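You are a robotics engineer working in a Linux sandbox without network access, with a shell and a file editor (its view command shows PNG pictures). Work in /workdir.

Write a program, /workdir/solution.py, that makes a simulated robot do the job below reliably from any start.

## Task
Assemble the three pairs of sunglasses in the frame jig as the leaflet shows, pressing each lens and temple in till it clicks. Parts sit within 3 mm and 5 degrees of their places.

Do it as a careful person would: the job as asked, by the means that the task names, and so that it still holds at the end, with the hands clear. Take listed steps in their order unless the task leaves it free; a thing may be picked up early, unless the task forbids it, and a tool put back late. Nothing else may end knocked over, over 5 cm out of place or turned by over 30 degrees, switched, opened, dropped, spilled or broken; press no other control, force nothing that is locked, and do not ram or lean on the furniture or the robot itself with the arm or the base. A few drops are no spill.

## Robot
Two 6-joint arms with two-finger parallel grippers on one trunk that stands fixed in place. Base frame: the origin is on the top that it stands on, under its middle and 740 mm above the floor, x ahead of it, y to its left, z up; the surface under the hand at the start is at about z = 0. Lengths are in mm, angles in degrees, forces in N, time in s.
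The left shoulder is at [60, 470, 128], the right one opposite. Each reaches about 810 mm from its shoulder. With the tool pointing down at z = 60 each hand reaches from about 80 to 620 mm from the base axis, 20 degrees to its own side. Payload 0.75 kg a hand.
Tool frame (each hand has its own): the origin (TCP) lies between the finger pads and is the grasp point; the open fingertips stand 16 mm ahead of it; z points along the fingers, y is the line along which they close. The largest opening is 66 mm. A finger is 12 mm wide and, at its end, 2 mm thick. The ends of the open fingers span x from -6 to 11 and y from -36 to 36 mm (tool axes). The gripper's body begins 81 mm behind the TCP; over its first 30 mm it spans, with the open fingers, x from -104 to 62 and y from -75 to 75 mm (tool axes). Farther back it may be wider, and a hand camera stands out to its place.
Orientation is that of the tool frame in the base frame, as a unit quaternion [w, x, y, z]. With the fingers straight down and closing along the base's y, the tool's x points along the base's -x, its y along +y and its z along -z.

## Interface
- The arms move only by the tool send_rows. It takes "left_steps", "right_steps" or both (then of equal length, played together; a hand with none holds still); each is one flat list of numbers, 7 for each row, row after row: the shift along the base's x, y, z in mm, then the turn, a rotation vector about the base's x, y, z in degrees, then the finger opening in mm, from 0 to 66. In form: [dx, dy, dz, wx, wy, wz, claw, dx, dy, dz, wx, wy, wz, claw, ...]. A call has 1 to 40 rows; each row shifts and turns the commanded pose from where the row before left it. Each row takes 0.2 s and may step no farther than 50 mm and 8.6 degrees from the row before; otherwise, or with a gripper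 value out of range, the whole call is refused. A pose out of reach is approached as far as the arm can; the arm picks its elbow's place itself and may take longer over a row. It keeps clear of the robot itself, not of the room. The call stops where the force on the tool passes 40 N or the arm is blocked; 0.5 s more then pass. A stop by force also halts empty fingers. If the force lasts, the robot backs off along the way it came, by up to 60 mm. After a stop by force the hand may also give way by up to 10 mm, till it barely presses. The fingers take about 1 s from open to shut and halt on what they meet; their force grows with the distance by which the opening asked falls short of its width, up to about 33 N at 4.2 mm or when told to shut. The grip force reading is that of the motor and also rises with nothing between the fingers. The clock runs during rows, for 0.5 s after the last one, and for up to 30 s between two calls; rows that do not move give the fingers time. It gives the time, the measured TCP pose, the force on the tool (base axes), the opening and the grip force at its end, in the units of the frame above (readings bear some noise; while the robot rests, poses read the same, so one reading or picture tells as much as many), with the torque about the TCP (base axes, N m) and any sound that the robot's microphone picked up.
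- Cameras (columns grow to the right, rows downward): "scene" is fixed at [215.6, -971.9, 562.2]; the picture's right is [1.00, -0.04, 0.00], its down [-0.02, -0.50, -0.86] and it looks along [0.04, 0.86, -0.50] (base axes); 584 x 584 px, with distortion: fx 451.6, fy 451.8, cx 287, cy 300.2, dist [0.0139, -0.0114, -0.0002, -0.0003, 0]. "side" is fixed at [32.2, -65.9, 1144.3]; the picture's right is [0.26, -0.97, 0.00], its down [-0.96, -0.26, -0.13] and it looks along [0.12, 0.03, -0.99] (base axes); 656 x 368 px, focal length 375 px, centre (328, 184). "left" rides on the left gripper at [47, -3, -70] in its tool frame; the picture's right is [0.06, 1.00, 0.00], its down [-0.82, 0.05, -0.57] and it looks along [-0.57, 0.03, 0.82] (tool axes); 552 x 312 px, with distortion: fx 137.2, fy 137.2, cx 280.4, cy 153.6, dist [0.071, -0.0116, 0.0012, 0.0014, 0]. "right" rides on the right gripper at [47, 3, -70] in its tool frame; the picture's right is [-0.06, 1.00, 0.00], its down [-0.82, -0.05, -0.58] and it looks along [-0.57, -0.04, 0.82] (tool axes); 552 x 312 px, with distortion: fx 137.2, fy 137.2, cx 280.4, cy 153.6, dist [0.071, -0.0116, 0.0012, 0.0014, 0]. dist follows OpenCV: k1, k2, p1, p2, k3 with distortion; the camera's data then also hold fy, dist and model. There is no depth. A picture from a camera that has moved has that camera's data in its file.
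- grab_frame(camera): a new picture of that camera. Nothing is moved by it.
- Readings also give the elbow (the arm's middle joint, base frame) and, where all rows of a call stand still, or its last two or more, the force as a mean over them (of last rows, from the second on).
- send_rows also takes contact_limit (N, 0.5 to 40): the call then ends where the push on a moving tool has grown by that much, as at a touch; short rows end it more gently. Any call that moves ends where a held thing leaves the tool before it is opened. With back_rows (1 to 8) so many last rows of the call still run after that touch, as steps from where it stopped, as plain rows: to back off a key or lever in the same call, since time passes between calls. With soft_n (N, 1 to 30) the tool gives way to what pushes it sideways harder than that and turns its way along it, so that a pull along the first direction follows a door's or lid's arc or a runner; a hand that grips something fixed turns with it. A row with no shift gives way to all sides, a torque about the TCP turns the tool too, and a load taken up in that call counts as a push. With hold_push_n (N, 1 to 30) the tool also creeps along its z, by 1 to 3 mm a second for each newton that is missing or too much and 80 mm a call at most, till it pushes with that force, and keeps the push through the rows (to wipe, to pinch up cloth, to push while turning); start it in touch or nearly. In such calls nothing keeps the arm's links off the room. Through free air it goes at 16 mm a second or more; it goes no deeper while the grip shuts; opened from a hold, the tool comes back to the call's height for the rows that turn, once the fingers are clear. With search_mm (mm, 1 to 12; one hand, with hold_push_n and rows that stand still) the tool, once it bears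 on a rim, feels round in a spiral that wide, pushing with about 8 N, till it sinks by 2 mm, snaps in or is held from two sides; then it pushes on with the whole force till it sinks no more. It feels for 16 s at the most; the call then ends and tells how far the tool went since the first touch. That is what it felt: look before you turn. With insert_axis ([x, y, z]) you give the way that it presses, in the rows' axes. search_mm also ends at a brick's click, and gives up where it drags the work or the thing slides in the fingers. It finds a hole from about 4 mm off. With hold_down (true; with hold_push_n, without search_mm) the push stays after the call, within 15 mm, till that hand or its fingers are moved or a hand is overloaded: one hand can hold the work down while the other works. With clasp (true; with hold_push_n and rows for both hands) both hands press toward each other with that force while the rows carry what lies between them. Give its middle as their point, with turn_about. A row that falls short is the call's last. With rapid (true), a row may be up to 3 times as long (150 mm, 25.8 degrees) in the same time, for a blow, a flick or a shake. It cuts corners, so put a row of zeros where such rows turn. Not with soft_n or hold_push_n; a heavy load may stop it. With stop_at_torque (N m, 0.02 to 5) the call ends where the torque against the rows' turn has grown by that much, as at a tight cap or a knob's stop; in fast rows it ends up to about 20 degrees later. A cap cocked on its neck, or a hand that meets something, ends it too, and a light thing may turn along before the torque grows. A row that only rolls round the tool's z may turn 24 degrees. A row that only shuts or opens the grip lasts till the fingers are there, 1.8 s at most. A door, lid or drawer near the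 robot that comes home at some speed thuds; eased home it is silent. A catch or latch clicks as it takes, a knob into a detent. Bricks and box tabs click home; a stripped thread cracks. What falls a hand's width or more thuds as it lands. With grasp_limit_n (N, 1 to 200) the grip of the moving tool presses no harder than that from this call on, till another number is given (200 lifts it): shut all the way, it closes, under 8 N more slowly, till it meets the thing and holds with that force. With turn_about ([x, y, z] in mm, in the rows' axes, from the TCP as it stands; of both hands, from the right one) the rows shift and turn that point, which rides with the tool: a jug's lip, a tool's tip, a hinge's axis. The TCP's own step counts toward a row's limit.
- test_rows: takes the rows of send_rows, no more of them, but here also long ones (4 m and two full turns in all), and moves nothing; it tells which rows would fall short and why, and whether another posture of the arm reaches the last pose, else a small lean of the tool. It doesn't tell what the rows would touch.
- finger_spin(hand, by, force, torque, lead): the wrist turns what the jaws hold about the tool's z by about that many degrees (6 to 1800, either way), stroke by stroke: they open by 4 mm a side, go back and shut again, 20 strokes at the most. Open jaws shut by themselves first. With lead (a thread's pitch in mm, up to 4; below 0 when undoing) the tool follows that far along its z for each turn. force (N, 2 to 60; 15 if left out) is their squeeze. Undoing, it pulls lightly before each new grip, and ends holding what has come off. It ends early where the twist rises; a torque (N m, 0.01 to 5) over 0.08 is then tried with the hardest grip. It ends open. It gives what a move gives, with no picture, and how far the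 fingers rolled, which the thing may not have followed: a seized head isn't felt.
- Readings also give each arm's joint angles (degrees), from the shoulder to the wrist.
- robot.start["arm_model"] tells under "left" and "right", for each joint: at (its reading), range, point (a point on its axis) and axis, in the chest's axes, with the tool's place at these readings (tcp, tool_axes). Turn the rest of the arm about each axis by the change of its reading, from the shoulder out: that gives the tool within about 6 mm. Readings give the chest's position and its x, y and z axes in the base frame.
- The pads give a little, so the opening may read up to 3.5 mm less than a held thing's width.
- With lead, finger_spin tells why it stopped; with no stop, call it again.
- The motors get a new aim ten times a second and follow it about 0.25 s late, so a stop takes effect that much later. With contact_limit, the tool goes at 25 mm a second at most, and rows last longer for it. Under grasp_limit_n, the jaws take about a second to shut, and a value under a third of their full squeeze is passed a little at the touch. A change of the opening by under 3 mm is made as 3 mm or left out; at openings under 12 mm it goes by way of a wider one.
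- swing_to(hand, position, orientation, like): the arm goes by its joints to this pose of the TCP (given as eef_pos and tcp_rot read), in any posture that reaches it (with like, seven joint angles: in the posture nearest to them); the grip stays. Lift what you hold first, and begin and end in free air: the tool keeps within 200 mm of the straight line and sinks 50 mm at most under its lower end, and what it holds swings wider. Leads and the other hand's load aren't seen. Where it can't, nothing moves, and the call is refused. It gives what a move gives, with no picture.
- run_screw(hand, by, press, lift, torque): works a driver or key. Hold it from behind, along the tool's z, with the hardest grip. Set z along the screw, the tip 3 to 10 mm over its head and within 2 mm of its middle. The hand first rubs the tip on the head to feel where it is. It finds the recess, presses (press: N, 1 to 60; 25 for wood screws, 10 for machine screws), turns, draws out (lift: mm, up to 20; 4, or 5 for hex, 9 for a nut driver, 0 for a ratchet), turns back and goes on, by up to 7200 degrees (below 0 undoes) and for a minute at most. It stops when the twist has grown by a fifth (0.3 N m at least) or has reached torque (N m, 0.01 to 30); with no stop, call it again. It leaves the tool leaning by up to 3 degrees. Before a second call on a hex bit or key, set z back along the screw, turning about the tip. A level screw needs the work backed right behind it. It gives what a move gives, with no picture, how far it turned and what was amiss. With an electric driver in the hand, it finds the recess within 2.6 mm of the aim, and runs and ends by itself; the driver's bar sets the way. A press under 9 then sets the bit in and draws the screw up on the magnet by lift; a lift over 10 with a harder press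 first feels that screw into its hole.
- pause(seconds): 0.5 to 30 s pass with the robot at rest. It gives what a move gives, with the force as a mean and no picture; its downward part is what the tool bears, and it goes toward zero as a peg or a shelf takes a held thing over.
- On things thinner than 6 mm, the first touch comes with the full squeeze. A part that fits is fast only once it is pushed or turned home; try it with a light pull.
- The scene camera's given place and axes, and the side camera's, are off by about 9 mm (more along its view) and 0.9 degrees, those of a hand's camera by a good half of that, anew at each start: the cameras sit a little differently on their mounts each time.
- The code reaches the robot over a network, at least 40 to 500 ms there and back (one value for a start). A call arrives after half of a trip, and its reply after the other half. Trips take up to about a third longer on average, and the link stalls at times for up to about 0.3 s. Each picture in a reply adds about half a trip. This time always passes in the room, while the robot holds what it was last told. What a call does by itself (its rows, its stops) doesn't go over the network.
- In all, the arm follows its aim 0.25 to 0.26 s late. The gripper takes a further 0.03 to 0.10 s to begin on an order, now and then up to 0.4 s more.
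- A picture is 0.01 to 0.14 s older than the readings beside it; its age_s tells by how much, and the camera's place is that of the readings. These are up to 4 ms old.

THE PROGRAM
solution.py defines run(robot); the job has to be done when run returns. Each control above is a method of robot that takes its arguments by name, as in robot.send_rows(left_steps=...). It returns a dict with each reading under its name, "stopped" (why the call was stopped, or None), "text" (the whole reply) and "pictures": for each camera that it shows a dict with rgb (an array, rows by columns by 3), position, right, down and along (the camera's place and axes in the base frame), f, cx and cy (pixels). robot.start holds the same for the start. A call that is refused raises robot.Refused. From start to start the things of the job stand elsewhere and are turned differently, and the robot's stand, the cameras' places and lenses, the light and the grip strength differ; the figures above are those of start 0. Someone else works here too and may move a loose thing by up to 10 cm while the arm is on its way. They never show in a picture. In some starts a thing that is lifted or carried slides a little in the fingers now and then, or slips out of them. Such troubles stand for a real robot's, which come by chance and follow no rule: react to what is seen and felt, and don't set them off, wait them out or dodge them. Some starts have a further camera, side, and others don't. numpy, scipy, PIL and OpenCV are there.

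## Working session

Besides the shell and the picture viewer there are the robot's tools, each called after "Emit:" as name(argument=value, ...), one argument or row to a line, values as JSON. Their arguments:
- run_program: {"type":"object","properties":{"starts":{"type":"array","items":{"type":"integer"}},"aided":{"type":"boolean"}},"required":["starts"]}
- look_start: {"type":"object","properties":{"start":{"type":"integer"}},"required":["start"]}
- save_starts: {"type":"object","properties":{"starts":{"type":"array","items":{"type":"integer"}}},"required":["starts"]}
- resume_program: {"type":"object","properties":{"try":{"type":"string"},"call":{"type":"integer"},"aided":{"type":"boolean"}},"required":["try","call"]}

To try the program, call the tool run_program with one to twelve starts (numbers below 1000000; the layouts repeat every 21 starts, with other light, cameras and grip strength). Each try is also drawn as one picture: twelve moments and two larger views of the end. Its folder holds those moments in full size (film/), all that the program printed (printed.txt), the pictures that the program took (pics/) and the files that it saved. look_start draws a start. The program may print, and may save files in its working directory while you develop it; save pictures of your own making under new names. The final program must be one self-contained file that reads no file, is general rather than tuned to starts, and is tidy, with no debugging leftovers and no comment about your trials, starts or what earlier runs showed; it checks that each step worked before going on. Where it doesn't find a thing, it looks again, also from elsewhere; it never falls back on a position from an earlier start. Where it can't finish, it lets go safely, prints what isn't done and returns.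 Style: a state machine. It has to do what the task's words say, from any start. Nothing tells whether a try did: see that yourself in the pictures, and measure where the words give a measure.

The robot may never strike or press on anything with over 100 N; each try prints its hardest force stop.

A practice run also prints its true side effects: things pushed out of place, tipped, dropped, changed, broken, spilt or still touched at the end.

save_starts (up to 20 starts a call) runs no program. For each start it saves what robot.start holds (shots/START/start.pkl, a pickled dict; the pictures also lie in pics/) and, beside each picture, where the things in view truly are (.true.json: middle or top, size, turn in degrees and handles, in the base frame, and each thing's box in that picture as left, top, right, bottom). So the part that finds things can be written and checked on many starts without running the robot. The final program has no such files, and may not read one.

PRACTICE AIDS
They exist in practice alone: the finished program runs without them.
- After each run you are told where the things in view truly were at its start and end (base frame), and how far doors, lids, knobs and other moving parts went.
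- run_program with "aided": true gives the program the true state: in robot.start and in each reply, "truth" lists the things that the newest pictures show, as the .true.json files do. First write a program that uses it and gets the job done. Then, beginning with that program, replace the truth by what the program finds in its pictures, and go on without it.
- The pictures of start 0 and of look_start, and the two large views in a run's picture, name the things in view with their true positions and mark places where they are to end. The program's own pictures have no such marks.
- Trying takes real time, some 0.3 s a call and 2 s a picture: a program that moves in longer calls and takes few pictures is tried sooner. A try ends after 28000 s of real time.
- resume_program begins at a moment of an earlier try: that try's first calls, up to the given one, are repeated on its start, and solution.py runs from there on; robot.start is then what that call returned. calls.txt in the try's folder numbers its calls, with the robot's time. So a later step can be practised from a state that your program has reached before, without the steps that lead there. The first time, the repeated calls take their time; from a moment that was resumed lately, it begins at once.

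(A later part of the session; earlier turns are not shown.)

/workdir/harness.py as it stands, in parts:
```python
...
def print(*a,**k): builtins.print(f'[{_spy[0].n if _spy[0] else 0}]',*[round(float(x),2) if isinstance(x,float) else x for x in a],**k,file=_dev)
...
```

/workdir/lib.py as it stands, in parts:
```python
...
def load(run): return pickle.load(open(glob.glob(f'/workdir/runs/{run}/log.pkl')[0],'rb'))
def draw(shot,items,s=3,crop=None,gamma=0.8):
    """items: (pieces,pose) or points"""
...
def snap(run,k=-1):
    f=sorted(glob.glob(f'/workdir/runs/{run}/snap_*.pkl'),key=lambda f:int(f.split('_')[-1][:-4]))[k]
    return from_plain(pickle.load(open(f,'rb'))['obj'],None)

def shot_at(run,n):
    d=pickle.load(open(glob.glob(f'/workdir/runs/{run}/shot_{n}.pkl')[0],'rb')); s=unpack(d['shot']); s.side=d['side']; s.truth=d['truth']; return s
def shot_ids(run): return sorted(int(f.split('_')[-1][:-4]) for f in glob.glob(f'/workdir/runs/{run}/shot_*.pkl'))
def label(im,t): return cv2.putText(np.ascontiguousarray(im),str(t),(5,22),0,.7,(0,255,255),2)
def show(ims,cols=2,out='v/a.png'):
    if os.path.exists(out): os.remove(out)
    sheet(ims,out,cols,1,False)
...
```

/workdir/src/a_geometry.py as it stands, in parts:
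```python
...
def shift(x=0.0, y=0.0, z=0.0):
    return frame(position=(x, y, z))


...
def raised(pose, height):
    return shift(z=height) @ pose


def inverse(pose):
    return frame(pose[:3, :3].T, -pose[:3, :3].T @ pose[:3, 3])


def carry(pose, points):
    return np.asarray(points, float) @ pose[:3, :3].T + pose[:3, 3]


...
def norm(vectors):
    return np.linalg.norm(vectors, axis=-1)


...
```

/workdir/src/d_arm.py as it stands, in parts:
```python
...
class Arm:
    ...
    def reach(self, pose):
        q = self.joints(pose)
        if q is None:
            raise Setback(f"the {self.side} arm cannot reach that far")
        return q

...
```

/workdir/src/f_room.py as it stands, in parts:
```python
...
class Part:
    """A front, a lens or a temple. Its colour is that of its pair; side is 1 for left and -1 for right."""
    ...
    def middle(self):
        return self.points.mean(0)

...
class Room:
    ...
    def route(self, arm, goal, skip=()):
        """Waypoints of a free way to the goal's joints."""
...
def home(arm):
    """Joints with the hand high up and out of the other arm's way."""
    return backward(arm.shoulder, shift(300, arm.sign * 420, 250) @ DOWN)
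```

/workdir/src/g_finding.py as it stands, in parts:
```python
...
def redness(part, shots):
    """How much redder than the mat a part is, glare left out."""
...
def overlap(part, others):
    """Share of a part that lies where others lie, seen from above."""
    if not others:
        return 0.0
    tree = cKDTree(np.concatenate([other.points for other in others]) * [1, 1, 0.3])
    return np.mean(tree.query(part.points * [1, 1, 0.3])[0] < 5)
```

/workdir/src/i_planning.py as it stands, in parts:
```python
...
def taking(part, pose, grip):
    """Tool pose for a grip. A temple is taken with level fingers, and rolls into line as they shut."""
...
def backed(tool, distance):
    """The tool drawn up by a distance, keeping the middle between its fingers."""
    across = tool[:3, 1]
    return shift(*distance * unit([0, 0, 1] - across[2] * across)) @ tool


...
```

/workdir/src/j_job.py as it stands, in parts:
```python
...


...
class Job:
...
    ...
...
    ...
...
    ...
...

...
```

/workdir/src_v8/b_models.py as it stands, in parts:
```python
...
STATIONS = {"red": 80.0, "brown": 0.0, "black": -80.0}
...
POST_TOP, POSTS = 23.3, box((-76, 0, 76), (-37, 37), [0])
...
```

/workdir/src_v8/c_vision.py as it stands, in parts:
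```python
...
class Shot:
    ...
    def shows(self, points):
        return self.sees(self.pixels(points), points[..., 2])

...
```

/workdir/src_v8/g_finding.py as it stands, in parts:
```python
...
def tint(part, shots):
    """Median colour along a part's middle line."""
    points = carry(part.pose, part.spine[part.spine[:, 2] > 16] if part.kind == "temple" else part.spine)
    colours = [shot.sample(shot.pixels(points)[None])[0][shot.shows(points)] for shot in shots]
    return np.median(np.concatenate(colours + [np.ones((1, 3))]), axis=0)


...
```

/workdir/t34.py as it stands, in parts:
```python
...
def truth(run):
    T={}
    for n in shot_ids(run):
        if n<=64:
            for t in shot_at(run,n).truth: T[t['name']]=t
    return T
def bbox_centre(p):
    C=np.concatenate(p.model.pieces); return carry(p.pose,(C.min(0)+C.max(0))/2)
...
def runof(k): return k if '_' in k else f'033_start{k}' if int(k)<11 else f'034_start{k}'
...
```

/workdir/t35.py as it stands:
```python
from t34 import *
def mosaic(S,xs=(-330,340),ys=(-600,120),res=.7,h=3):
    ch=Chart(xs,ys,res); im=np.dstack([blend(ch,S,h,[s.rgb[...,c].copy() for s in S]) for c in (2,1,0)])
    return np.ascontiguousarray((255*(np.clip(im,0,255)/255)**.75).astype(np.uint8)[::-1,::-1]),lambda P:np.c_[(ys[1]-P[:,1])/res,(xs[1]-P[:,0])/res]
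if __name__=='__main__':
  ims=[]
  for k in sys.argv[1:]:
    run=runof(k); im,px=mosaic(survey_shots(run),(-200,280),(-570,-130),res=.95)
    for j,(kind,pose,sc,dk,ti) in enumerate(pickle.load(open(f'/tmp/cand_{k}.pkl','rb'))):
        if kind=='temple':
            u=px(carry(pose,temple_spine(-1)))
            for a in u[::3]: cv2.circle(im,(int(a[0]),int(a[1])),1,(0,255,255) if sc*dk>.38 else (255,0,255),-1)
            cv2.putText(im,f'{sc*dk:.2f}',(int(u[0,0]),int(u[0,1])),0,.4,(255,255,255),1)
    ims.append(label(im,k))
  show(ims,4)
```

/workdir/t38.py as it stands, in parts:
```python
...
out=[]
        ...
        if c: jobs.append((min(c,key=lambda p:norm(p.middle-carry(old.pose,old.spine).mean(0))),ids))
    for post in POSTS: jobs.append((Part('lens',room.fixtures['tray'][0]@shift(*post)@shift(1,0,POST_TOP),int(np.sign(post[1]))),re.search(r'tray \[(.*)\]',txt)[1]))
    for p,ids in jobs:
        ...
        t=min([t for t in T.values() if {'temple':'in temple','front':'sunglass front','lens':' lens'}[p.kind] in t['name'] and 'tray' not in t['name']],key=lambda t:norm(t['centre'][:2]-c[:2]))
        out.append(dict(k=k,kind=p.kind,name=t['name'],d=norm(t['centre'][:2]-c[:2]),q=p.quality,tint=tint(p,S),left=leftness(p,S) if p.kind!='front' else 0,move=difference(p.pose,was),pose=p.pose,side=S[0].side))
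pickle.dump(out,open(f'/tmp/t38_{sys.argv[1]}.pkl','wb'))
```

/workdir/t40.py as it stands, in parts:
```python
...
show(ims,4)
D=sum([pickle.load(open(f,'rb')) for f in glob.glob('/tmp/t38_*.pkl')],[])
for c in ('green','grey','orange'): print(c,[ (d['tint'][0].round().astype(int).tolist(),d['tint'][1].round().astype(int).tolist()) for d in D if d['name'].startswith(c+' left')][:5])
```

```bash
def lying_over(points, parts, reach, rise):
    """The parts that come within reach of some points as seen from above, and there lie higher by more than a rise."""
    gaps = [part.points[:, None] - points for part in parts]
    return [part for part, gap in zip(parts, gaps) if np.any(norm(gap[..., :2]) < reach)
            and np.median(gap[..., 2][norm(gap[..., :2]) < reach]) > rise]


class Move:
    """A way to take a part: by which arm and grip, what for, and which parts have to go first."""

    def __init__(self, part, arm, grip, opening, purpose, cost, blockers):
        self.part, self.arm, self.grip, self.opening = part, arm, grip, opening
        self.purpose, self.cost, self.blockers = purpose, cost, blockers


def best_move(room, part, purpose, goal=None, host=None):
    """The cheapest way to take a part in order to "assemble" it at a goal, to "turn over" or to "set aside"; or None."""
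    others, moves = [other for other in room.loose if other is not part], []
    weighing = lying_over(part.points, others, 6, 1.2)
    if goal is not None:
        weighing += lying_over(carry(goal, part.spine), others, 13, -FAR)
    for arm in room.arms[1:] if part.kind == "temple" and purpose == "assemble" else room.arms:
        gauge = room.gauge(arm, [*room.loose, arm.other, host])
        for grip, opening, cost in grips(part, purpose != "set aside"):
            openings = np.linspace(opening, part.width, 3)
            more, blockers = access(arm, taking(part, part.pose, grip), openings, gauge, others)
            if goal is not None and np.isfinite(more):
                there, beside = access(arm, goal @ grip, openings, gauge, others)
                more, blockers = more + there, blockers + beside
            if np.isfinite(more):
                moves.append(Move(part, arm, grip, opening, purpose, cost + more, weighing + blockers))
    return min(moves, key=lambda move: move.cost, default=None)


def first_move(room, move):
    """The move itself if nothing is in its way, or else one that sets aside what is."""
    waiting = [move.part]
    while True:
        clearing = (best_move(room, part, "set aside") for part in move.blockers if part not in waiting)
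        before = next(filter(None, clearing), None)
        if before is None:
            return move
        move = before
        waiting.append(move.part)


def free_place(room, arm):
    """A bare place on the mat where the arm can lay its load, and where it can be taken for the assembly."""
    part, right = copy.copy(arm.load), room.arms[1]
    rest = lying(part.side, -np.sign(arm.grip[1, 2])) if part.kind == "temple" else np.eye(4)
    taker = arm if part.kind == "front" else right
    lowest = carry(rest, np.r_[np.concatenate(part.model.pieces), carry(arm.grip, finger_skin(part.width + 12))])[:, 2].min()
    beside, gauges = room.gauge(arm, [arm.other], -FAR), {each: room.gauge(each, [each.other]) for each in room.arms}
    places = []
    for x, y, yaw in itertools.product(range(-240, 150, 20), range(-500, 400, 25), range(0, 360, 30)):
        pose = shift(x, y, -lowest) @ rz(yaw) @ rest
        points = carry(pose, part.spine[::3])
        room_around = beside(points).min() if (points[:, 1] > WORKPLACE[1][0] + 15).all() else 0
        if room_around > 12:
            places.append((norm(np.array([x + 150, y - 150 * taker.sign])) / 100 - min(room_around, 28) / 4, pose))
    best = np.inf, None
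    for cost, pose in sorted(places, key=lambda place: place[0]):
        if cost > best[0]:
            break
        part.pose = pose
        cost += access(arm, pose @ arm.grip, [part.width + 12], gauges[arm])[0]
        if part.kind == "temple" and cost < best[0]:
            grip, opening, _ = grips(part, True)[0]
            cost += access(taker, taking(part, pose, grip), [opening], gauges[taker])[0]
        if cost < best[0]:
            best = cost, pose
    if best[1] is None:
        raise Setback("there is no room to lay a part down")
    return best[1]


def meeting(room, giver):
    """Where the other arm can take over an upright temple from its other face: the temple's pose and that grip."""
    temple, taker, options = giver.load, giver.other, []
    grip = temple_grip(temple.side, np.sign(giver.grip[1, 2]), carry(giver.grip, PADS)[2] + 42, 30, 5)
    gauges = [room.gauge(arm, [arm.other]) for arm in (giver, taker)]
    for x, y, z, yaw in itertools.product(range(-200, 1, 50), (-60, 0, 60), range(50, 260, 50), range(0, 360, 20)):
        pose = shift(x, y, z) @ rz(yaw)
        joints = [giver.joints(pose @ giver.grip), taker.joints(pose @ grip), taker.joints(pose @ grip @ shift(z=-50))]
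        if all(q is not None for q in joints):
            ease = min(np.minimum(q - JOINT_LOW, JOINT_HIGH - q).min() for q in joints)
            options.append((min(ease, 22) - (z + x) / 25, pose, joints))
    for _, pose, joints in sorted(options, key=lambda option: -option[0]):
        if min(gauge(arm.body(q)).min() for gauge, arm, q in zip(gauges, (giver, taker), joints)) > 25:
            return pose, grip
    raise Setback("there is no room to hand a temple over")


def watch_point(room, arm, point):
    """Joints with which the arm's camera looks at a point over the jig along the row of stations."""
    gauge = room.gauge(arm)
    for distance, tilt, yaw in itertools.product((120, 145, 175), (55, 45), (-15, -30, 0, -45, 15, -60)):
        q = arm.joints(viewpoint(point, distance, yaw, tilt))
        if q is not None and gauge(arm.body(q)).min() > 14:
            return q
    raise Setback("there is no room to watch the socket")
E
cat > src/j_job.py <<'E'
# ---------------------------------------------------------------- the job, as a state machine

PLACES = ([("front", colour, 0) for colour in STATIONS]
          + [(kind, colour, side) for kind in ("lens", "temple") for side in (1, -1) for colour in STATIONS])
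FRAME_REDNESS = {"red": 1.7, "brown": 0.98, "black": 0.57}
REDNESS = {"front": FRAME_REDNESS, "temple": FRAME_REDNESS, "lens": {"red": 0.52, "brown": 1.15, "black": 0.24}}
LIKELY, SURE = {"front": 0.3, "lens": 0.25, "temple": 0.33}, {"front": 0.5, "lens": 0.3, "temple": 0.5}
MOST_TRIES, MOST_SETBACKS = 8, 45


def name(place):
    kind, colour, side = place
    return f"the {colour} pair's {['', 'left ', 'right '][side]}{kind}"


def station(colour):
    return shift(STATIONS[colour], 0, JIG_TOP)


def identify(parts, places):
    """Gives the places of one kind to the parts whose colour and hand suit them best."""
    misfit = np.array([[abs(part.redness - REDNESS[kind][colour]) for kind, colour, _ in places] for part in parts])
    merit = np.array([[side * part.leftness + part.quality for *_, side in places] for part in parts])
    owners = {}
    for row, column in zip(*linear_sum_assignment(np.reshape(5 * misfit - merit, (len(parts), len(places))))):
        part, (_, colour, side) = parts[row], places[column]
        if misfit[row, column] < 0.4:
            owners[places[column]], part.colour = part, colour
            if side == -part.side:
                part.pose = twin(part).pose
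                part.set_side(side)
    return owners


class Job:
    """Each state is a method that does one step, checks it, and returns the next state."""

    def __init__(self, robot):
        self.robot, self.room = robot, Room([Arm(robot, "left"), Arm(robot, "right")])
        self.filled, self.tries = {}, dict.fromkeys(PLACES, 0)
        self.uncalibrated, self.searches, self.setbacks = list(self.room.arms), 0, 0
        self.place = self.part = self.move = None

    def run(self, state):
        while state is not None:
            print(state.__name__.upper(), 't', self.robot.t, 'cpu', time.process_time())  # dev
            try:
                state = state()
            except (Setback, self.robot.Refused) as setback:
                print('SETBACK', setback, traceback.format_exc().split('\n')[-6:-4])  # dev
                self.setbacks += 1
                state = self.recover if self.setbacks < MOST_SETBACKS else self.finish

    # ------------------------------------------------------------ getting to know the workplace

    def prepare(self):
        """Raises both hands and calibrates each arm on the jig."""
        room = self.room
        for arm in room.arms:
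            arm.anchor()
            if arm.pose[2, 3] < 200:
                arm.travel([arm.reach(raised(arm.pose, 200 - arm.pose[2, 3]))])
        while self.uncalibrated:
            arm = self.uncalibrated[0]
            room.park(arm.other)
            calibrate(room, arm)
            self.uncalibrated.pop(0)
            if self.uncalibrated:
                arm.other.mount = arm.mount
        return self.search

    def search(self):
        """Looks over the whole workplace, each time from other directions, for the parts that are still missing."""
        room, shots = self.room, []
        self.searches += 1
        for arm in room.arms[::-1]:
            room.park(arm.other)
            shots += survey(room, arm, (70, 0, 35, -35)[self.searches % 4])
        print('survey', [shot.n for shot in shots])  # dev
        room.fixtures.update(find_fixtures(shots))
        shots, floor = screened(shots, room.fixtures), room.relief()
        if not room.parts and "tray" in room.fixtures:
            room.parts = [Part("lens", room.fixtures["tray"][0] @ shift(x + 1, y, POST_TOP), int(np.sign(y))) for x, y, _ in POSTS]
        for kind, side in (("front", -1), ("lens", 1), ("lens", -1), ("temple", -1), ("temple", -1)):
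            have = [part for part in room.parts if part.kind == kind and part.colour != "none" and (kind != "lens" or part.side == side)]
            lacking = (6 if kind == "temple" else 3) - len(have)
            if lacking > 0:
                found = spot(Part(kind, None, side), without(shots, room.parts), floor)
                room.parts += [part for part in found[:lacking] if part.quality > LIKELY[kind] and overlap(part, room.parts) < 0.8]
                print('   spotted', kind, [(round(part.quality, 2), *part.middle.round().tolist()) for part in found[:lacking + 1]])  # dev
        return self.choose

    def inspect(self):
        """Looks at a part from close by and from several sides; looks around if it is not where it was."""
        room, part = self.room, self.part
        part.looks += 1
        arm = room.arms[0 if part.middle[1] > (20 if part.kind == "front" else 120) else 1]
        room.park(arm.other)
        arm.claw = OPEN
        shots = close_ups(room, arm, part.points, *{"front": (130, 3), "lens": (115, 2), "temple": (115, 4)}[part.kind])
        others = [other for other in room.parts if other is not part and (other.known or other.quality > SURE[other.kind])]
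        shots, floor, before = without(screened(shots, room.fixtures), others), room.relief(), part.points
        part.quality = 0
        if shots:
            examine(part, shots, floor)
        print('   inspect', part, [shot.n for shot in shots], part.quality, part.middle, 'moved', norm(part.points - before).max())  # dev
        if shots and part.quality < SURE[part.kind] + 0.1:
            area = [(middle - 170, middle + 170) for middle in part.middle[:2]]
            rivals = [found for found in spot(part, shots, floor, area, 4) if overlap(found, others) < 0.8]
            if rivals and rivals[0].quality > part.quality + 0.05:
                part.pose, part.quality = rivals[0].pose, rivals[0].quality
                print('   instead', part.quality, part.middle)  # dev
        settled = norm(part.middle - before.mean(0)) < 25
        if part.quality > (SURE if part.looks < 2 else LIKELY)[part.kind] and (settled or part.looks > 2):
            part.known, part.redness = True, redness(part, shots)
            part.leftness += leftness(part, shots) if part.kind == "temple" else part.side
            print('   known', part.redness, part.leftness, part.face)  # dev
        elif part.quality < LIKELY[part.kind] - 0.08 or part.looks > 2:
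            room.parts.remove(part)
        return self.choose

    # ------------------------------------------------------------ deciding

    def goal(self, place):
        """Where a part is brought before it is pressed home, and the front that takes it."""
        kind, colour, side = place
        if kind == "front":
            return station(colour), None
        front = self.filled["front", colour, 0]
        return front.pose @ (shift(0, side * EYE_CENTRE, RIM_TOP) if kind == "lens" else shift(*SOCKET_MOUTH * [1, side, 1])), front

    def open_places(self):
        """The places of the leaflet's current step that are still to be filled."""
        places = [place for place in PLACES if place not in self.filled and self.tries[place] < MOST_TRIES
                  and (place[0] == "front" or ("front", place[1], 0) in self.filled)]
        return [place for place in places if place[0] == places[0][0]]

    def choose(self):
        """Picks the next thing to do."""
        snapshot(self.robot, self)  # dev
        room = self.room
        self.place, self.move = None, None
        unknown = [part for part in room.loose if not part.known]
        if unknown:
            self.part = max(unknown, key=lambda part: (part.kind == "front", part.kind == "lens", part.quality))
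            return self.inspect
        places = self.open_places()
        if not places:
            return self.finish
        kind = places[0][0]
        parts = [part for part in room.loose if part.kind == kind]
        for part in parts:
            part.colour = "none"
        owners = identify(parts, [place for place in PLACES if place[0] == kind and place not in self.filled])
        for place, part in owners.items():
            if kind == "front" and place in places and is_seated(part.pose, station(place[1])):
                return self.fill(place, part)
        if kind == "front":
            places.sort(key=lambda place: len(lying_over(carry(station(place[1]), front_spine()),
                                                         [part for part in room.loose if part is not owners.get(place)], 13, -FAR)))
        elif kind == "temple":
            places.sort(key=lambda place: place not in owners or owners[place].face == WORKING_FACE)
        self.place = places[0]
        if self.place not in owners:
            self.tries[self.place] += 2
            return self.search
        self.part = owners[self.place]
        return self.plan

    def plan(self):
        """Finds a grip for the chosen part; if there is none, or others are in the way, something is set aside first."""
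        room, part = self.room, self.part
        if part.kind == "temple" and part.face != WORKING_FACE:
            move = best_move(room, part, "turn over")
        else:
            move = best_move(room, part, "assemble", *self.goal(self.place))
        move = move or best_move(room, part, "set aside")
        self.tries[self.place] += 1
        if move is None:
            part.known = False
            raise Setback(f"{name(self.place)} cannot be gripped")
        self.move = first_move(room, move)
        print('   for', name(self.place), ':', self.move.purpose, self.move.part, self.move.part.middle, self.move.arm.side, 'cost', self.move.cost, 'open', self.move.opening, self.move.grip[:3, 3], self.move.grip[:3, 2], [str(b) for b in self.move.blockers])  # dev
        return self.pick

    def fill(self, place, part):
        self.filled[place], part.done, part.known = part, True, True
        print('DONE', name(place))  # dev
        return self.choose

    # ------------------------------------------------------------ taking and laying down

    def pick(self):
        """Looks at the part once more from right above, takes it, and lifts it."""
        room, move = self.room, self.move
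        part, arm = move.part, move.arm
        room.park(arm.other)
        arm.claw = move.opening
        room.go(arm, backed(taking(part, part.pose, move.grip), 28))
        shots = without(screened([arm.look()], room.fixtures), [other for other in room.parts if other is not part])
        found = fit_part(part, shots, part.pose, information(1.5, 1.5, 1, 1, 1, 1))
        print('   hover', shots[0].n, found.score, found.count, difference(found.pose, part.pose))  # dev
        if found.score < 0.5 and part.looks < 3:
            part.known = False
            raise Setback(f"a {part.kind} is no longer where it was")
        part.pose, part.known, part.looks = found.pose, False, 0
        tool = taking(part, part.pose, move.grip)
        arm.descend(backed(tool, 9), PADS, 1.5)
        tips = carry(tool, finger_skin(move.opening))
        if (tips[:, 2] - room.relief()(tips)).min() < 2.5:
            arm.glide(tool, 4, np.array([0, 0, -2.5]))
        else:
            arm.glide(backed(tool, 5), 4)
            arm.sink(PADS, carry(tool, PADS))
        print('   down', carry(arm.pose, PADS) - carry(tool, PADS), (tips[:, 2] - room.relief()(tips)).min())  # dev
        arm.set_claw(0, 7)
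        print('   shut', arm.opening)  # dev
        if abs(arm.opening - part.width) > (2.0 if move.purpose != "set aside" else 0.3 * part.width + 1):
            self.let_go(arm, move.opening)
            raise Setback(f"the fingers did not get hold of a {part.kind}")
        arm.load, arm.grip = part, move.grip @ inverse(tool) @ arm.pose
        arm.glide(raised(arm.pose, 30), 8)
        self.check_load(arm)
        return {"set aside": self.set_down, "turn over": self.hand_over}.get(
            move.purpose, {"front": self.seat, "lens": self.lay_in, "temple": self.plug_in}[part.kind])

    @staticmethod
    def check_load(arm):
        if arm.opening < 0.5 * arm.load.width:
            raise Setback(f"a {arm.load.kind} has slipped from the fingers")
        return measure_load(arm)[0]

    @staticmethod
    def let_go(arm, opening, retreat=None):
        """Opens the fingers where they are and draws them away, upwards unless a shift of the tool is given."""
        arm.relax()
        if arm.load is not None:
            arm.load.pose, arm.load = arm.pose @ inverse(arm.grip), None
        arm.set_claw(opening, 4)
        arm.glide(backed(arm.pose, 28) if retreat is None else arm.pose @ retreat, 8)

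    def set_down(self):
        """Lays the held part on a bare place of the mat."""
        room = self.room
        arm = next(arm for arm in room.arms if arm.load is not None)
        part, pose = arm.load, free_place(room, arm)
        print('   place', pose[:3, 3], heading(pose[:3, 2]))  # dev
        room.go(arm, raised(pose @ arm.grip, 30))
        self.check_load(arm)
        arm.glide(raised(pose @ arm.grip, 8))
        arm.glide(pose @ arm.grip, 4, np.array([0, 0, -1.5]))
        self.let_go(arm, part.width + 12)
        part.pose = pose
        return self.choose

    def hand_over(self):
        """Turns a temple over by passing it, upright, to the other hand."""
        room, giver = self.room, self.move.arm
        temple, taker = giver.load, giver.other
        pose, grip = meeting(room, giver)
        print('   meeting', pose[:3, 3], heading(pose[:3, 0]))  # dev
        room.go(giver, pose @ giver.grip)
        self.check_load(giver)
        tool, taker.claw = temple.pose @ grip, 36
        room.go(taker, tool @ shift(z=-50))
        taker.look()  # dev
        taker.glide(tool)
        taker.look()  # dev
        taker.set_claw(0, 7)
        print('   taken', taker.opening, difference(taker.pose, tool))  # dev
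        if abs(taker.opening - temple.width) > 3:
            self.let_go(taker, 36, shift(z=-50))
            raise Setback("the other hand did not get hold of the temple")
        taker.load, taker.grip = temple, inverse(temple.pose) @ taker.pose
        self.let_go(giver, 26, shift(z=-45))
        room.park(giver)
        return self.set_down

    # ------------------------------------------------------------ assembling

    def seat(self):
        """Lowers a front into its station; whether it sits there is seen when it is inspected next."""
        room, arm = self.room, self.move.arm
        front, goal = arm.load, station(arm.load.colour)
        room.go(arm, raised(goal @ arm.grip, 30))
        shot, = without([self.check_load(arm)], room.parts, 2)
        jig = fit(lambda at, reach: JIG.observe(shot, at, reach), np.eye(4), information(1.5, 1.5, 1.5, 0.3, 0.3, 0.3), (2, 1, 0.7))
        print('   jig', jig.score, jig.count, difference(jig.pose, np.eye(4)))  # dev
        tool, middle = jig.pose @ goal @ arm.grip, inverse(arm.grip)[:3, 3]
        arm.descend(raised(tool, 14), middle)
        miss = arm.sink(middle, carry(raised(tool, 8), middle))
        arm.glide(tool, 3, np.array([0, 0, -4.0]))
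        print('   seat', miss, difference(arm.pose @ inverse(arm.grip), jig.pose @ goal))  # dev
        self.let_go(arm, front.width + 12)
        front.pose = goal
        return self.choose

    def lay_in(self):
        """Lays a lens on the rim of its eye."""
        room, arm = self.room, self.move.arm
        lens, (goal, front) = arm.load, self.goal(self.place)
        room.go(arm, raised(goal @ arm.grip, 30))
        shot = self.check_load(arm)
        goal = shot.pose @ inverse(registered(shot, front, lens).pose) @ goal
        tool, middle = goal @ arm.grip, inverse(arm.grip)[:3, 3]
        tool = raised(tool, max(goal[2, 3] - carry(tool, finger_skin(lens.width))[:, 2].min(), 0))
        arm.clicked = False
        arm.descend(raised(tool, 8), middle)
        miss = arm.sink(middle, carry(raised(tool, 0.5), middle))
        print('   laid', miss, difference(arm.pose @ inverse(arm.grip), goal))  # dev
        self.let_go(arm, lens.width + 8)
        lens.pose = raised(goal, -1)
        return self.press

    def press(self):
        """Presses the middle of a lens with the shut fingers till it clicks."""
        arm, lens = self.move.arm, self.move.part
        arm.look()  # dev
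        tilt = np.degrees(np.arcsin(arm.pose[2, 0]))
        tool = pinch(carry(lens.pose, (-1, 0, LENS_THICKNESS)), heading(-arm.pose[:3, 0]), -tilt)
        tool = shift(*5 * np.sign(tilt) * tool[:3, 0] * [1, 1, 0] * (abs(tilt) > 5)) @ tool
        arm.set_claw(0, 5)
        arm.descend(raised(tool, 6), PADS, 2.5)
        arm.glide(raised(tool, -2), 3)
        for force in arm.pressing(4):
            print('   F', force, carry(arm.pose, PADS) - lens.pose[:3, 3], arm.reply[arm.side + '_force'], arm.clicked)  # dev
        arm.relax()
        arm.glide(raised(arm.pose, 30), 8)
        if not arm.clicked:
            raise Setback("the lens did not click")
        lens.pose = raised(lens.pose, -3)
        return self.fill(self.place, lens)

    def plug_in(self):
        """Steers a temple's plug into its socket under both cameras' eyes and pushes it till it clicks."""
        room, arm = self.room, self.move.arm
        temple, (mouth, front) = arm.load, self.goal(self.place)
        room.go(arm, raised(mouth @ arm.grip, 30))
        self.check_load(arm)
        arm.other.claw = OPEN
        room.go(arm.other, watch_point(room, arm.other, mouth[:3, 3] + [0, 0, 5]))
        arm.clicked = False
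        for _ in range(5):
            if self.find_socket(arm, mouth, front) and self.push_home(arm, mouth):
                break
            arm.glide(raised(arm.pose, 9), 3)
            arm.glide(raised(mouth @ arm.grip, 28))
            self.check_load(arm)
        else:
            raise Setback("the temple did not click")
        self.let_go(arm, 20, shift(z=-40))
        temple.pose = raised(mouth, -PLUG_LENGTH)
        return self.fill(self.place, temple)

    @staticmethod
    def find_socket(arm, mouth, front):
        """Brings the plug to the socket's mouth; tells whether it got there."""
        tip = inverse(arm.grip)[:3, 3]
        arm.descend(raised(mouth @ arm.grip, 12), tip)
        arm.sink(tip, mouth[:3, 3] + [0, 0, 6.5])
        measure_plug(arm, front)
        tip, miss = inverse(arm.grip)[:3, 3], difference(mouth, arm.load.pose)
        print('   over', miss)  # dev
        if norm(miss[:2]) > 2.2 or norm(miss[3:5]) > 2.5 or abs(miss[5]) > 4:
            return False
        miss = arm.sink(tip, mouth[:3, 3] + [0, 0, 1.2])
        print('   mouth', miss)  # dev
        if norm(miss[:2]) > 0.8:
            return False
        for _ in range(4):
            miss = mouth[:3, 3] - carry(arm.pose, tip)
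            if miss[2] < 2:
                arm.inch(tip, np.r_[miss[:2] * (miss[2] < -0.3), -1.5], (1, 1, 0.6), False)
        return True

    @staticmethod
    def push_home(arm, mouth):
        """Pushes lightly till the plug has sunk in, and only then hard; tells whether it clicked."""
        for force in arm.pressing(3):
            depth = mouth[2, 3] - (arm.pose @ inverse(arm.grip))[2, 3]
            print('   F', force, difference(arm.pose @ inverse(arm.grip), mouth), arm.reply[arm.side + '_force'], arm.opening, arm.clicked)  # dev
            if force >= 6 and depth < 3.3:
                break
        arm.relax()
        return arm.clicked

    # ------------------------------------------------------------ setbacks and the end

    def recover(self):
        """Gets clear, notes what has been dropped, and lays down what is still held."""
        if self.uncalibrated:
            return self.prepare
        room = self.room
        for arm in room.arms:
            arm.set_claw(arm.claw)
            if arm.load is not None and arm.opening < 0.5 * arm.load.width:
                part, arm.load = arm.load, None
                part.pose = fallen(part, arm.pose @ inverse(arm.grip), room.relief())
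            if room.gauge(arm)(arm.body(arm.q)).min() < 10:
                arm.glide(raised(arm.pose, 20), 8)
        holders = [arm for arm in room.arms if arm.load is not None]
        if holders:
            room.park(holders[0].other)
            return self.set_down
        return self.choose if self.searches else self.search

    def finish(self):
        """Takes the hands away and tells what is not done."""
        for arm in self.room.arms:
            try:
                self.room.park(arm)
            except (Setback, self.robot.Refused):
                print(f"The {arm.side} hand could not be taken away.")
        missing = [name(place) for place in PLACES if place not in self.filled]
        print("Not done: " + ", ".join(missing) + "." if missing else "All three pairs are assembled.")


def is_seated(pose, goal):
    miss = difference(pose, goal)
    print('   seated?', miss) if norm(miss[:2]) < 10 else None  # dev
    return norm(miss[:2]) < 2.5 and miss[2] < 1.8 and norm(miss[3:]) < 2.5


def fallen(part, pose, floor):
    """A guess at where a part lies that has fallen from a pose."""
    middle = carry(pose, part.spine).mean(0)
    rest = rz(heading(pose[:3, 2])) @ lying(part.side, WORKING_FACE) if part.kind == "temple" else rz(heading(pose[:3, 0]))
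    return shift(*middle[:2], floor(middle)) @ rest


def run(robot):
    job = Job(robot)
    job.run(job.prepare)
E
cat > p_run.py <<'E'
import glob
def snapshot(robot,obj):
    n=LOG[-1]['n'] if LOG else robot.n; a=obj.room.arms
    pickle.dump(dict(n=n,obj=to_plain(obj)),open(f'snap_{n}.pkl','wb'))
    builtins.print(n,robot.t,*a[0].reply['left_eef_pos'],*a[1].reply['right_eef_pos'],file=open('snaps.txt','a'))
def find_snap(robot):
    k=os.getcwd().split('_')[-1]; best=None
    for f in sorted(glob.glob(f'/workdir/runs/*_{k}/snaps.txt')):
        for l in open(f):
            v=list(map(float,l.split())); d=abs(v[1]-robot.start['t'])/3+norm(np.array(v[2:])-(list(robot.start['left_eef_pos'])+list(robot.start['right_eef_pos'])))
            if best is None or d<=best[0]: best=d,f.replace('snaps.txt',f'snap_{int(v[0])}.pkl')
    return best
def run(robot):
  robot=Spy(robot)
  try:
    if robot.start.get('t',0)<1: job=Job(robot); state=job.prepare
    else:
        d,f=find_snap(robot); s=pickle.load(open(f,'rb')); robot.n=s['n']; job=from_plain(s['obj'],robot); print('resume',f,d); state=job.choose
        for p in job.room.parts: p.set_side(p.side)
        for a in job.room.arms: a.note(robot.start)
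    if os.path.exists('/workdir/hook.py'): exec(open('/workdir/hook.py').read(),globals(),dict(job=job,robot=robot))
    job.run(state)
    builtins.print('filled',len(job.filled),'setbacks',job.setbacks,'t',robot.t)
  except Exception: print(traceback.format_exc()); builtins.print('CRASH')
  finally: dump()
E
cat > mk.py <<'E'
"""mk.py: dev build of solution.py; 'final' = sources only, dev lines stripped"""
import sys,glob,re
src='\n\n'.join(open(f).read() for f in sorted(glob.glob('/workdir/src/*.py')))
if sys.argv[1:]==['final']:
    src=''.join(l for l in src.splitlines(True) if not l.rstrip().endswith('# dev')); src=re.sub(r'\n{4,}','\n\n\n',src)
else:
    for f in ['harness.py','p_plain.py']+(sys.argv[1:] or ['p_run.py']): src+='\n\n'+open('/workdir/'+f).read()
compile(src,'solution.py','exec'); open('/workdir/solution.py','w').write(src)
E
python - <<'E'
s=open('/workdir/p_common.py').read(); open('/workdir/p_plain.py','w').write(s[s.index('def to_plain'):s.index('def restore')].replace("if isinstance(o,Spy)","if type(o).__name__=='Spy'"))
s=open('/workdir/lib.py').read(); s=s.replace("exec(open('/workdir/p_common.py').read().split('def snapshot')[1].join(['def snapshot','']))","exec(open('/workdir/p_plain.py').read())\nimport traceback"); open('/workdir/lib.py','w').write(s)
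s=open('/workdir/t34.py').read(); s=s.replace("spot('front',","spot(Part('front'),").replace("spot('temple',","spot(Part('temple'),").replace("p.tint","0"); open('/workdir/t34.py','w').write(s)
E
python mk.py && (python t34.py 6 8 9 19 > /tmp/a.txt &  python t34.py 11 13 14 15 > /tmp/b.txt; wait); cat /tmp/a.txt /tmp/b.txt | grep -v '^    '
```

```text
164:    spotted = []
175:                spotted.append(part)
177:    for part in sorted(spotted, key=lambda part: -part.quality):
6 f+0.80 f+0.70(15) f+0.45(17) t+1.00 t+0.85 t+0.83 t+0.80 t+0.57(21) t+0.55 t-0.33@152,-164 t-0.31@119,-399 MISSING []
8 f+0.68 f+0.52 f+0.47(14) t+0.87 t+0.84 t+0.68 t+0.66 t+0.56 t+0.52 t-0.33@-3,-421 MISSING []
9 f+0.84 f+0.59(17) f+0.55(17) t+0.97 t+0.94 t+0.89 t+0.83 t+0.82 t+0.75 t-0.45@-53,266 t-0.34@148,-270 MISSING []
19 f+0.88 f+0.62 f+0.57 t+1.00 t+0.86 t+0.84 t+0.81 t+0.66 t+0.66 t-0.57@184,-184 MISSING []
11 f+0.65 f+0.56 f+0.44 t+0.85 t+0.81 t+0.77 t+0.70 t+0.50 t+0.11 MISSING []
11 f+0.65 f+0.56 f+0.44 t+0.85 t+0.81 t+0.77 t+0.70 t+0.50 t+0.44 t-0.32@-112,211 MISSING []
13 f+0.75 f+0.54 f+0.49 t+0.85 t+0.77 t+0.70 t+0.66 t+0.57 t-0.38@148,-444 t-0.33@-109,-400 MISSING [('red left-han', array([  18., -431.,    5.]))]
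13 f+0.75 f+0.54 f+0.49 t+0.85 t+0.77 t+0.70 t+0.66 t+0.57 t-0.48@30,-458 t-0.40@85,-461 t-0.37@38,-461 t-0.37@-23,265 t-0.34@73,268 MISSING [('red left-han', array([  18., -431.,    5.]))]
14 f+0.74 f+0.60 f+0.60 t+1.00 t+0.98 t+0.92 t+0.77 t+0.71 t+0.69 t-0.42@154,504 t-0.30@-58,255 MISSING []
15 f+0.82 f+0.67 f+0.59 t+0.95 t+0.90 t+0.88 t+0.88 t+0.81 t+0.73 t-0.36@173,-448 MISSING []
```

```bash
cd /workdir && python - <<'E'
s=open('t38.py').read()
s=s.replace("    for post in POSTS: jobs.append(","    for post in POSTS if 'tray [' in txt else []: jobs.append(").replace("tint=tint(p,S)","red=redness(p,S)")
open('t38.py','w').write(s)
E
(python t38.py 0 1 2 3 4 5 6 7 8 9 &  python t38.py 10 11 12 13 14 15 16 17 19 20; wait)
cat > t39.py <<'E'
from lib import *
D=sum([pickle.load(open(f,'rb')) for f in glob.glob('/tmp/t38_*.pkl')],[])
for kind in ('front','temple','lens'):
    E=[d for d in D if d['kind']==kind]; print(kind,len(E),'q',np.percentile([d['q'] for d in E],[0,3,10,50,100]))
    for col in sorted({d['name'].split()[0] for d in E}):
        print('  ',col,np.percentile([d['red'] for d in E if d['name'].split()[0]==col],[0,10,50,90,100]),np.percentile([d['q'] for d in E if d['name'].split()[0]==col],[0,10,50]))
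    if kind=='temple': print('   left',np.percentile([d['left']*(1 if 'left' in d['name'] else -1) for d in E],[0,2,5,10,25,50,100]))
    if kind=='lens': print(np.percentile(np.abs([d['move'] for d in E]),[50,90,100],axis=0))
for k in sorted({d['k'] for d in D},key=int):
    for c in STATIONS:
        v=[d['left']*(1 if 'left' in d['name'] else -1) for d in D if d['k']==k and d['kind']=='temple' and d['name'].startswith(c)]
        if len(v)!=2 or sum(v)<.09: print(k,c,np.array(v))
E
python t39.py
cat > dry.py <<'E'
from t34 import *
import builtins
D=sum([pickle.load(open(f,'rb')) for f in glob.glob('/tmp/t38_*.pkl')],[])
_p=builtins.print
def snapshot(*a): pass
import lib; lib.snapshot=snapshot; lib.print=lambda *a,**k: None
def go(room,arm,goal):
    q=arm.reach(goal) if goal.ndim==2 else goal; w=room.route(arm,q); arm.q=q; return len(w)
def park(room,arm):
    if np.abs(arm.q-home(arm)).max()>5: go(room,arm,home(arm))
for k in sys.argv[1:]:
    room=snap(runof(k),0); L,R=room.arms; L.other,R.other=R,L; t0=time.process_time()
    for a in room.arms: a.q=home(a); a.load=None
    room.parts=[]
    for d in D:
        if d['k']==k and d['kind']!='lens':
            p=Part(d['kind'],d['pose']); p.redness,p.leftness,p.quality,p.known=d['red'],d['left'],d['q'],True; room.parts.append(p)
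    for x,y,_ in POSTS:
        p=Part('lens',room.fixtures['tray'][0]@shift(x+1,y,POST_TOP),int(np.sign(y))); p.redness={76:.24,0:.52,-76:1.15}[x]; p.leftness=p.side; p.known=True; room.parts.append(p)
    job=Job.__new__(Job); job.robot=None; job.room=room; job.filled={}; job.tries=dict.fromkeys(PLACES,0); out=[]
    for step in range(60):
        s=job.choose()
        if s==job.finish: break
        if s==job.search: out.append('?'+name(job.place)); job.tries[job.place]=99; continue
        if s==job.choose: continue
        try:
            job.plan(); m=job.move; p,arm=m.part,m.arm; tag=f"{p.kind[0]}{m.purpose[0]}{arm.side[0].upper()}{m.cost:.0f}"+('!' if m.blockers else '')
            park(room,arm.other); arm.claw=m.opening; tool=taking(p,p.pose,m.grip); go(room,arm,backed(tool,28)); arm.load,arm.grip,arm.opening=p,m.grip,p.width; arm.q=arm.reach(raised(tool,30))
            if m.purpose=='turn over':
                pose,grip=meeting(room,arm); go(room,arm,pose@arm.grip); T=arm.other; T.claw=36; go(room,T,pose@grip@shift(z=-50)); T.q=T.reach(pose@grip); T.load,T.grip,T.opening=p,grip,6
                arm.load=None; arm.claw=26; arm.q=arm.reach(arm.pose@shift(z=-45)); park(room,arm); arm=T; tag+=f'@{pose[:3,3].round().astype(int).tolist()}'
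            if m.purpose!='assemble':
                pose=free_place(room,arm); go(room,arm,raised(pose@arm.grip,30)); p.pose=pose; tag+=f'>{p.middle[:2].round().astype(int).tolist()}'
            else:
                goal,front=job.goal(job.place); go(room,arm,raised(goal@arm.grip,30)); p.pose=goal
                if p.kind=='temple': go(room,L,watch_point(room,L,goal[:3,3]+[0,0,5])); arm.q=arm.reach(goal@arm.grip@shift(z=-40)); p.pose=raised(goal,-6)
                job.fill(job.place,p)
            arm.load=None; arm.claw=p.width+12; out.append(tag)
        except Setback as e:
            out.append(f'[{name(job.place)}: {e}]'); job.part.known=True; job.tries[job.place]=99
            for a in room.arms: a.load=None; a.q=home(a)
    _p(k,round(time.process_time()-t0),' '.join(out).replace(', ',','),flush=True)
E
timeout 500 python dry.py 0 1 2
```

```text
front 57 q [0.56 0.59 0.65 0.77 0.85]
   black [0.47 0.52 0.57 0.61 0.63] [0.59 0.77 0.8 ]
   brown [0.89 0.9  0.94 1.05 1.07] [0.56 0.62 0.71]
   red [1.52 1.58 1.69 1.82 1.87] [0.64 0.66 0.74]
temple 101 q [0.44 0.59 0.69 0.86 1.07]
   black [0.21 0.51 0.56 0.6  0.62] [0.59 0.68 0.79]
   brown [0.88 0.91 1.01 1.07 1.09] [0.44 0.75 0.84]
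   red [1.49 1.6  1.71 1.87 1.98] [0.51 0.74 0.89]
   left [-0.07 -0.02  0.02  0.05  0.08  0.11  0.29]
lens 114 q [0.   0.   0.19 0.45 0.79]
   green [-0.01  0.16  0.23  0.3   0.58] [0.   0.12 0.34]
   grey [0.45 0.48 0.52 0.54 0.55] [0.   0.39 0.64]
   orange [0.45 1.06 1.15 1.2  1.21] [0.   0.28 0.45]
[[ 0.97  0.8   0.71  1.16  1.62  0.94]
 [ 1.72  1.94  2.39 10.36  6.6   3.35]
 [28.12 29.85 11.89 24.22 40.54 11.01]]
0 black [0.09]
1 red []
1 brown [0.02]
1 black []
2 red [0.09]
2 brown [0.18]
2 black [-0.07  0.09]
4 brown [0.17]
4 black []
6 red [0.07 0.01]
6 brown []
6 black [0.15]
7 black [0.08]
13 red [-0.02]
14 red [0.08]
17 red []
0 15 fsR0>[-199,-75] faL0 faL0 [the black pair's front: the black pair's front cannot be gripped] laR2 laR1 laR1 laR0 ttR0@[-200,60,50]>[-201,-95] tsR5>[-145,-273] taR1 taR0 taR0 taR0
1 0 ?the red pair's front ?the brown pair's front ?the black pair's front
2 10 faR1 faL0 faL1 laR2 laR1 laR0 laR1 laR0 laR0 ttR3@[-200,60,50]>[-203,-146] taR1 ?the brown pair's left temple taR0 ?the red pair's right temple taR0 taR2
```

```bash
cd /workdir && python - <<'E'
s=open('dry.py').read()
s=s.replace("    for x,y,_ in POSTS:\n","""    T=truth(runof(k))
    for kind,pose,q,_,_ in pickle.load(open(f'/tmp/cand_{k}.pkl','rb')):
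        p=Part(kind,pose)
        if q>.42 and overlap(p,room.parts)<.5:
            c=carry(inverse(R.mount),bbox_centre(p)); t=min([t for t in T.values() if {'temple':'in temple','front':'sunglass front'}[kind] in t['name']],key=lambda t:norm(t['centre'][:2]-c[:2]))
            if norm(t['centre'][:2]-c[:2])<30: p.redness,p.leftness,p.quality,p.known=FRAME_REDNESS[t['name'].split()[0]],.1*(1 if 'left' in t['name'] else -1),q,True; room.parts.append(p)
    for x,y,_ in POSTS:
""")
open('dry.py','w').write(s)
E
(python dry.py 0 1 2 3 4 5 6 7 8 9 >/tmp/a.txt &  python dry.py 10 11 12 13 14 15 16 17 19 20 >/tmp/b.txt; wait); cat /tmp/a.txt /tmp/b.txt | sed 's/ laR[0-3]//g; s/the \([a-z]*\) pair.s /\1-/g'
```

```text
0 15 fsR0>[-199,-75] faL0 faL0 [black-front: black-front cannot be gripped] ttR0@[-200,60,50]>[-201,-95] tsR5>[-145,-273] taR1 taR0 taR0 taR0
1 11 faL1 faL2 [black-front: black-front cannot be gripped] taR2 tsR1>[-165,-148] tsR2>[-223,-196] taR2 taR0 taR0
2 16 faR1 faL0 faL1 ttR3@[-200,60,50]>[-203,-146] taR1 tsR5>[-243,-146] taR0 taR0 tsR2>[-185,-148] taR0 taR0 taR2
3 16 faL4 faL1 faL2 laL2 tsR1>[-195,-148] ttR0@[-200,60,50]>[-183,-146] taR0 taR2 tsR2>[-223,-146] taR0 taR0 taR0 taR0
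4 15 faL0 faL1 faL0 tsR2>[-145,-173] taR0 taR0 tsR4>[-183,-146] taR0 tsR4>[-165,-148] taR0 taR0 taR3
5 16 faL0 faL0 faL0 taR3 tsL1>[-195,-149] taR0 tsR2>[-165,-148] taR0 tsR2>[-165,-148] taR0 taR0 tsR4>[-165,-148] taR0
6 13 faL0 faL3 faL2 ttR1@[-200,60,50]>[-201,-95] taR0 tsR0>[-225,-226] taR1 taR0 taR0 taR0 taR0
7 8 faL0 faL2 faL0 [red-left temple: red-left temple cannot be gripped] taR0 [black-left temple: black-left temple cannot be gripped] taR0 taR0 taR0
8 14 faL0 [brown-front: brown-front cannot be gripped] faL0 laL2 tsR2>[-185,-123] taR0 tsR2>[-185,-123] tsR2>[-225,-198] taR0 [red-right temple: the left arm finds no free way] taR0
9 15 faL0 faL0 faL0 taR0 tsR1>[-205,-201] taR0 tsR0>[-205,-201] taR0 taR0 taR0 tsR1>[-165,-148] taR0
10 15 faL2 faL1 faL0 ttR1@[-200,60,50]>[-183,-121] tsR3>[-241,-230] ttR0@[-200,60,50]>[-223,-121] taR0 taR0 taR0 taR0 taR0 [black-right temple: black-right temple cannot be gripped]
11 18 faL1 faL0 faL2 taR0 tsL1>[-195,-149] taR0 tsR1>[-165,-123] tsR0>[-205,-148] tsR2>[-245,-223] taR0 taR0 taR0 taR0
12 22 fsR0>[-200,-174] faR0 faR0 tsR0>[-163,-154] faL4 ttR0@[-200,0,50]>[-183,-96] taR0 taR0 taR1 tsR2>[-165,-148] taR0 [brown-right temple: the right arm finds no free way] [black-right temple: the left arm finds no free way]
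13 9 faL0 faL3 faL1 laL2 taR0 taR0 [black-left temple: black-left temple cannot be gripped] ?red-right temple tsR1>[-185,-148] taR0 taR0
14 12 faL0 faL2 faL1 [red-left temple: the right arm finds no free way] taR0 taR0 tsR5>[-165,-201] taR0 taR3 taR0
15 12 faL0 faL1 faL0 ttR0@[-200,60,50]>[-185,-176] taR0 taR1 taR0 taR0 taR1 taR0
16 11 [red-front: red-front cannot be gripped] faL1 faL0 taR0 tsR2>[-201,-120] taR0 taR0 tsL2>[-219,-155] taR0
17 18 fsL2>[-181,150] faL0 fsL2>[-161,175] faL0 faL0 tsR0>[-165,-148] taR1 taR1 tsR2>[-205,-198] taR0 taR0 taR0 tsR1>[-165,-148] taR0
19 12 faL6 faL0 faL0 laL2 taR1 tsR1>[-183,-146] tsR1>[-223,-146] taR0 taR2 taR0 taR0 taR0
20 15 faL3 faL2 faL0 tsR4>[-183,-146] tsR2>[-223,-146] taR0 tsR1>[-223,-146] taR0 taR0 taR0 taR0 taR0
```

```bash
cd /workdir && cat > t41.py <<'E'
from t35 import *
D=sum([pickle.load(open(f,'rb')) for f in glob.glob('/tmp/t38_*.pkl')],[])
ims=[]
for a in sys.argv[1:]:
    k,nm=a.split(':'); run=runof(k); room=snap(run,0); R=room.arms[1]; T=truth(run)
    t=[t for n,t in T.items() if n.startswith(nm.replace('_',' ')) and 'lens' not in n][0]; c=carry(R.mount,t['centre'])
    S=[shot_at(run,n) for n in shot_ids(run) if n>19]; S=sorted([s for s in S if s.shows(c[None])[0]],key=lambda s:norm(s.pose[:3,3]-c))[:2]
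    P=[d['pose'] for d in D if d['k']==k and d['name']==t['name']]; kind='front' if 'front' in t['name'] else 'temple'
    print(a,c.round(),P[0][:3,2] if P else None)
    for s in S: ims.append(label(draw(s,[carry(P[0],Part(kind).spine[::3]) if P else c[None]],2,(240,150)),a))
show(ims,4)
E
python t41.py 0:black_sun 1:black_sun 8:brown_sun 16:red_sun 7:red_left 7:black_left 10:black_right 13:black_left
```

```text
0:black_sun [-91. 311.  18.] [-0.12  0.43  0.89]
1:black_sun [-159.   71.    6.] None
8:brown_sun [  3. 171.  11.] [-0.03 -0.26  0.96]
16:red_sun [-132.  300.   16.] [-0.17  0.35  0.92]
7:red_left [-140. -438.    4.] [-0.38  0.92  0.03]
7:black_left [ 163. -281.    4.] None
10:black_right [ 249. -305.    3.] [-0.32  0.95  0.03]
13:black_left [138.   0.  12.] [-0.17  0.98  0.05]
```

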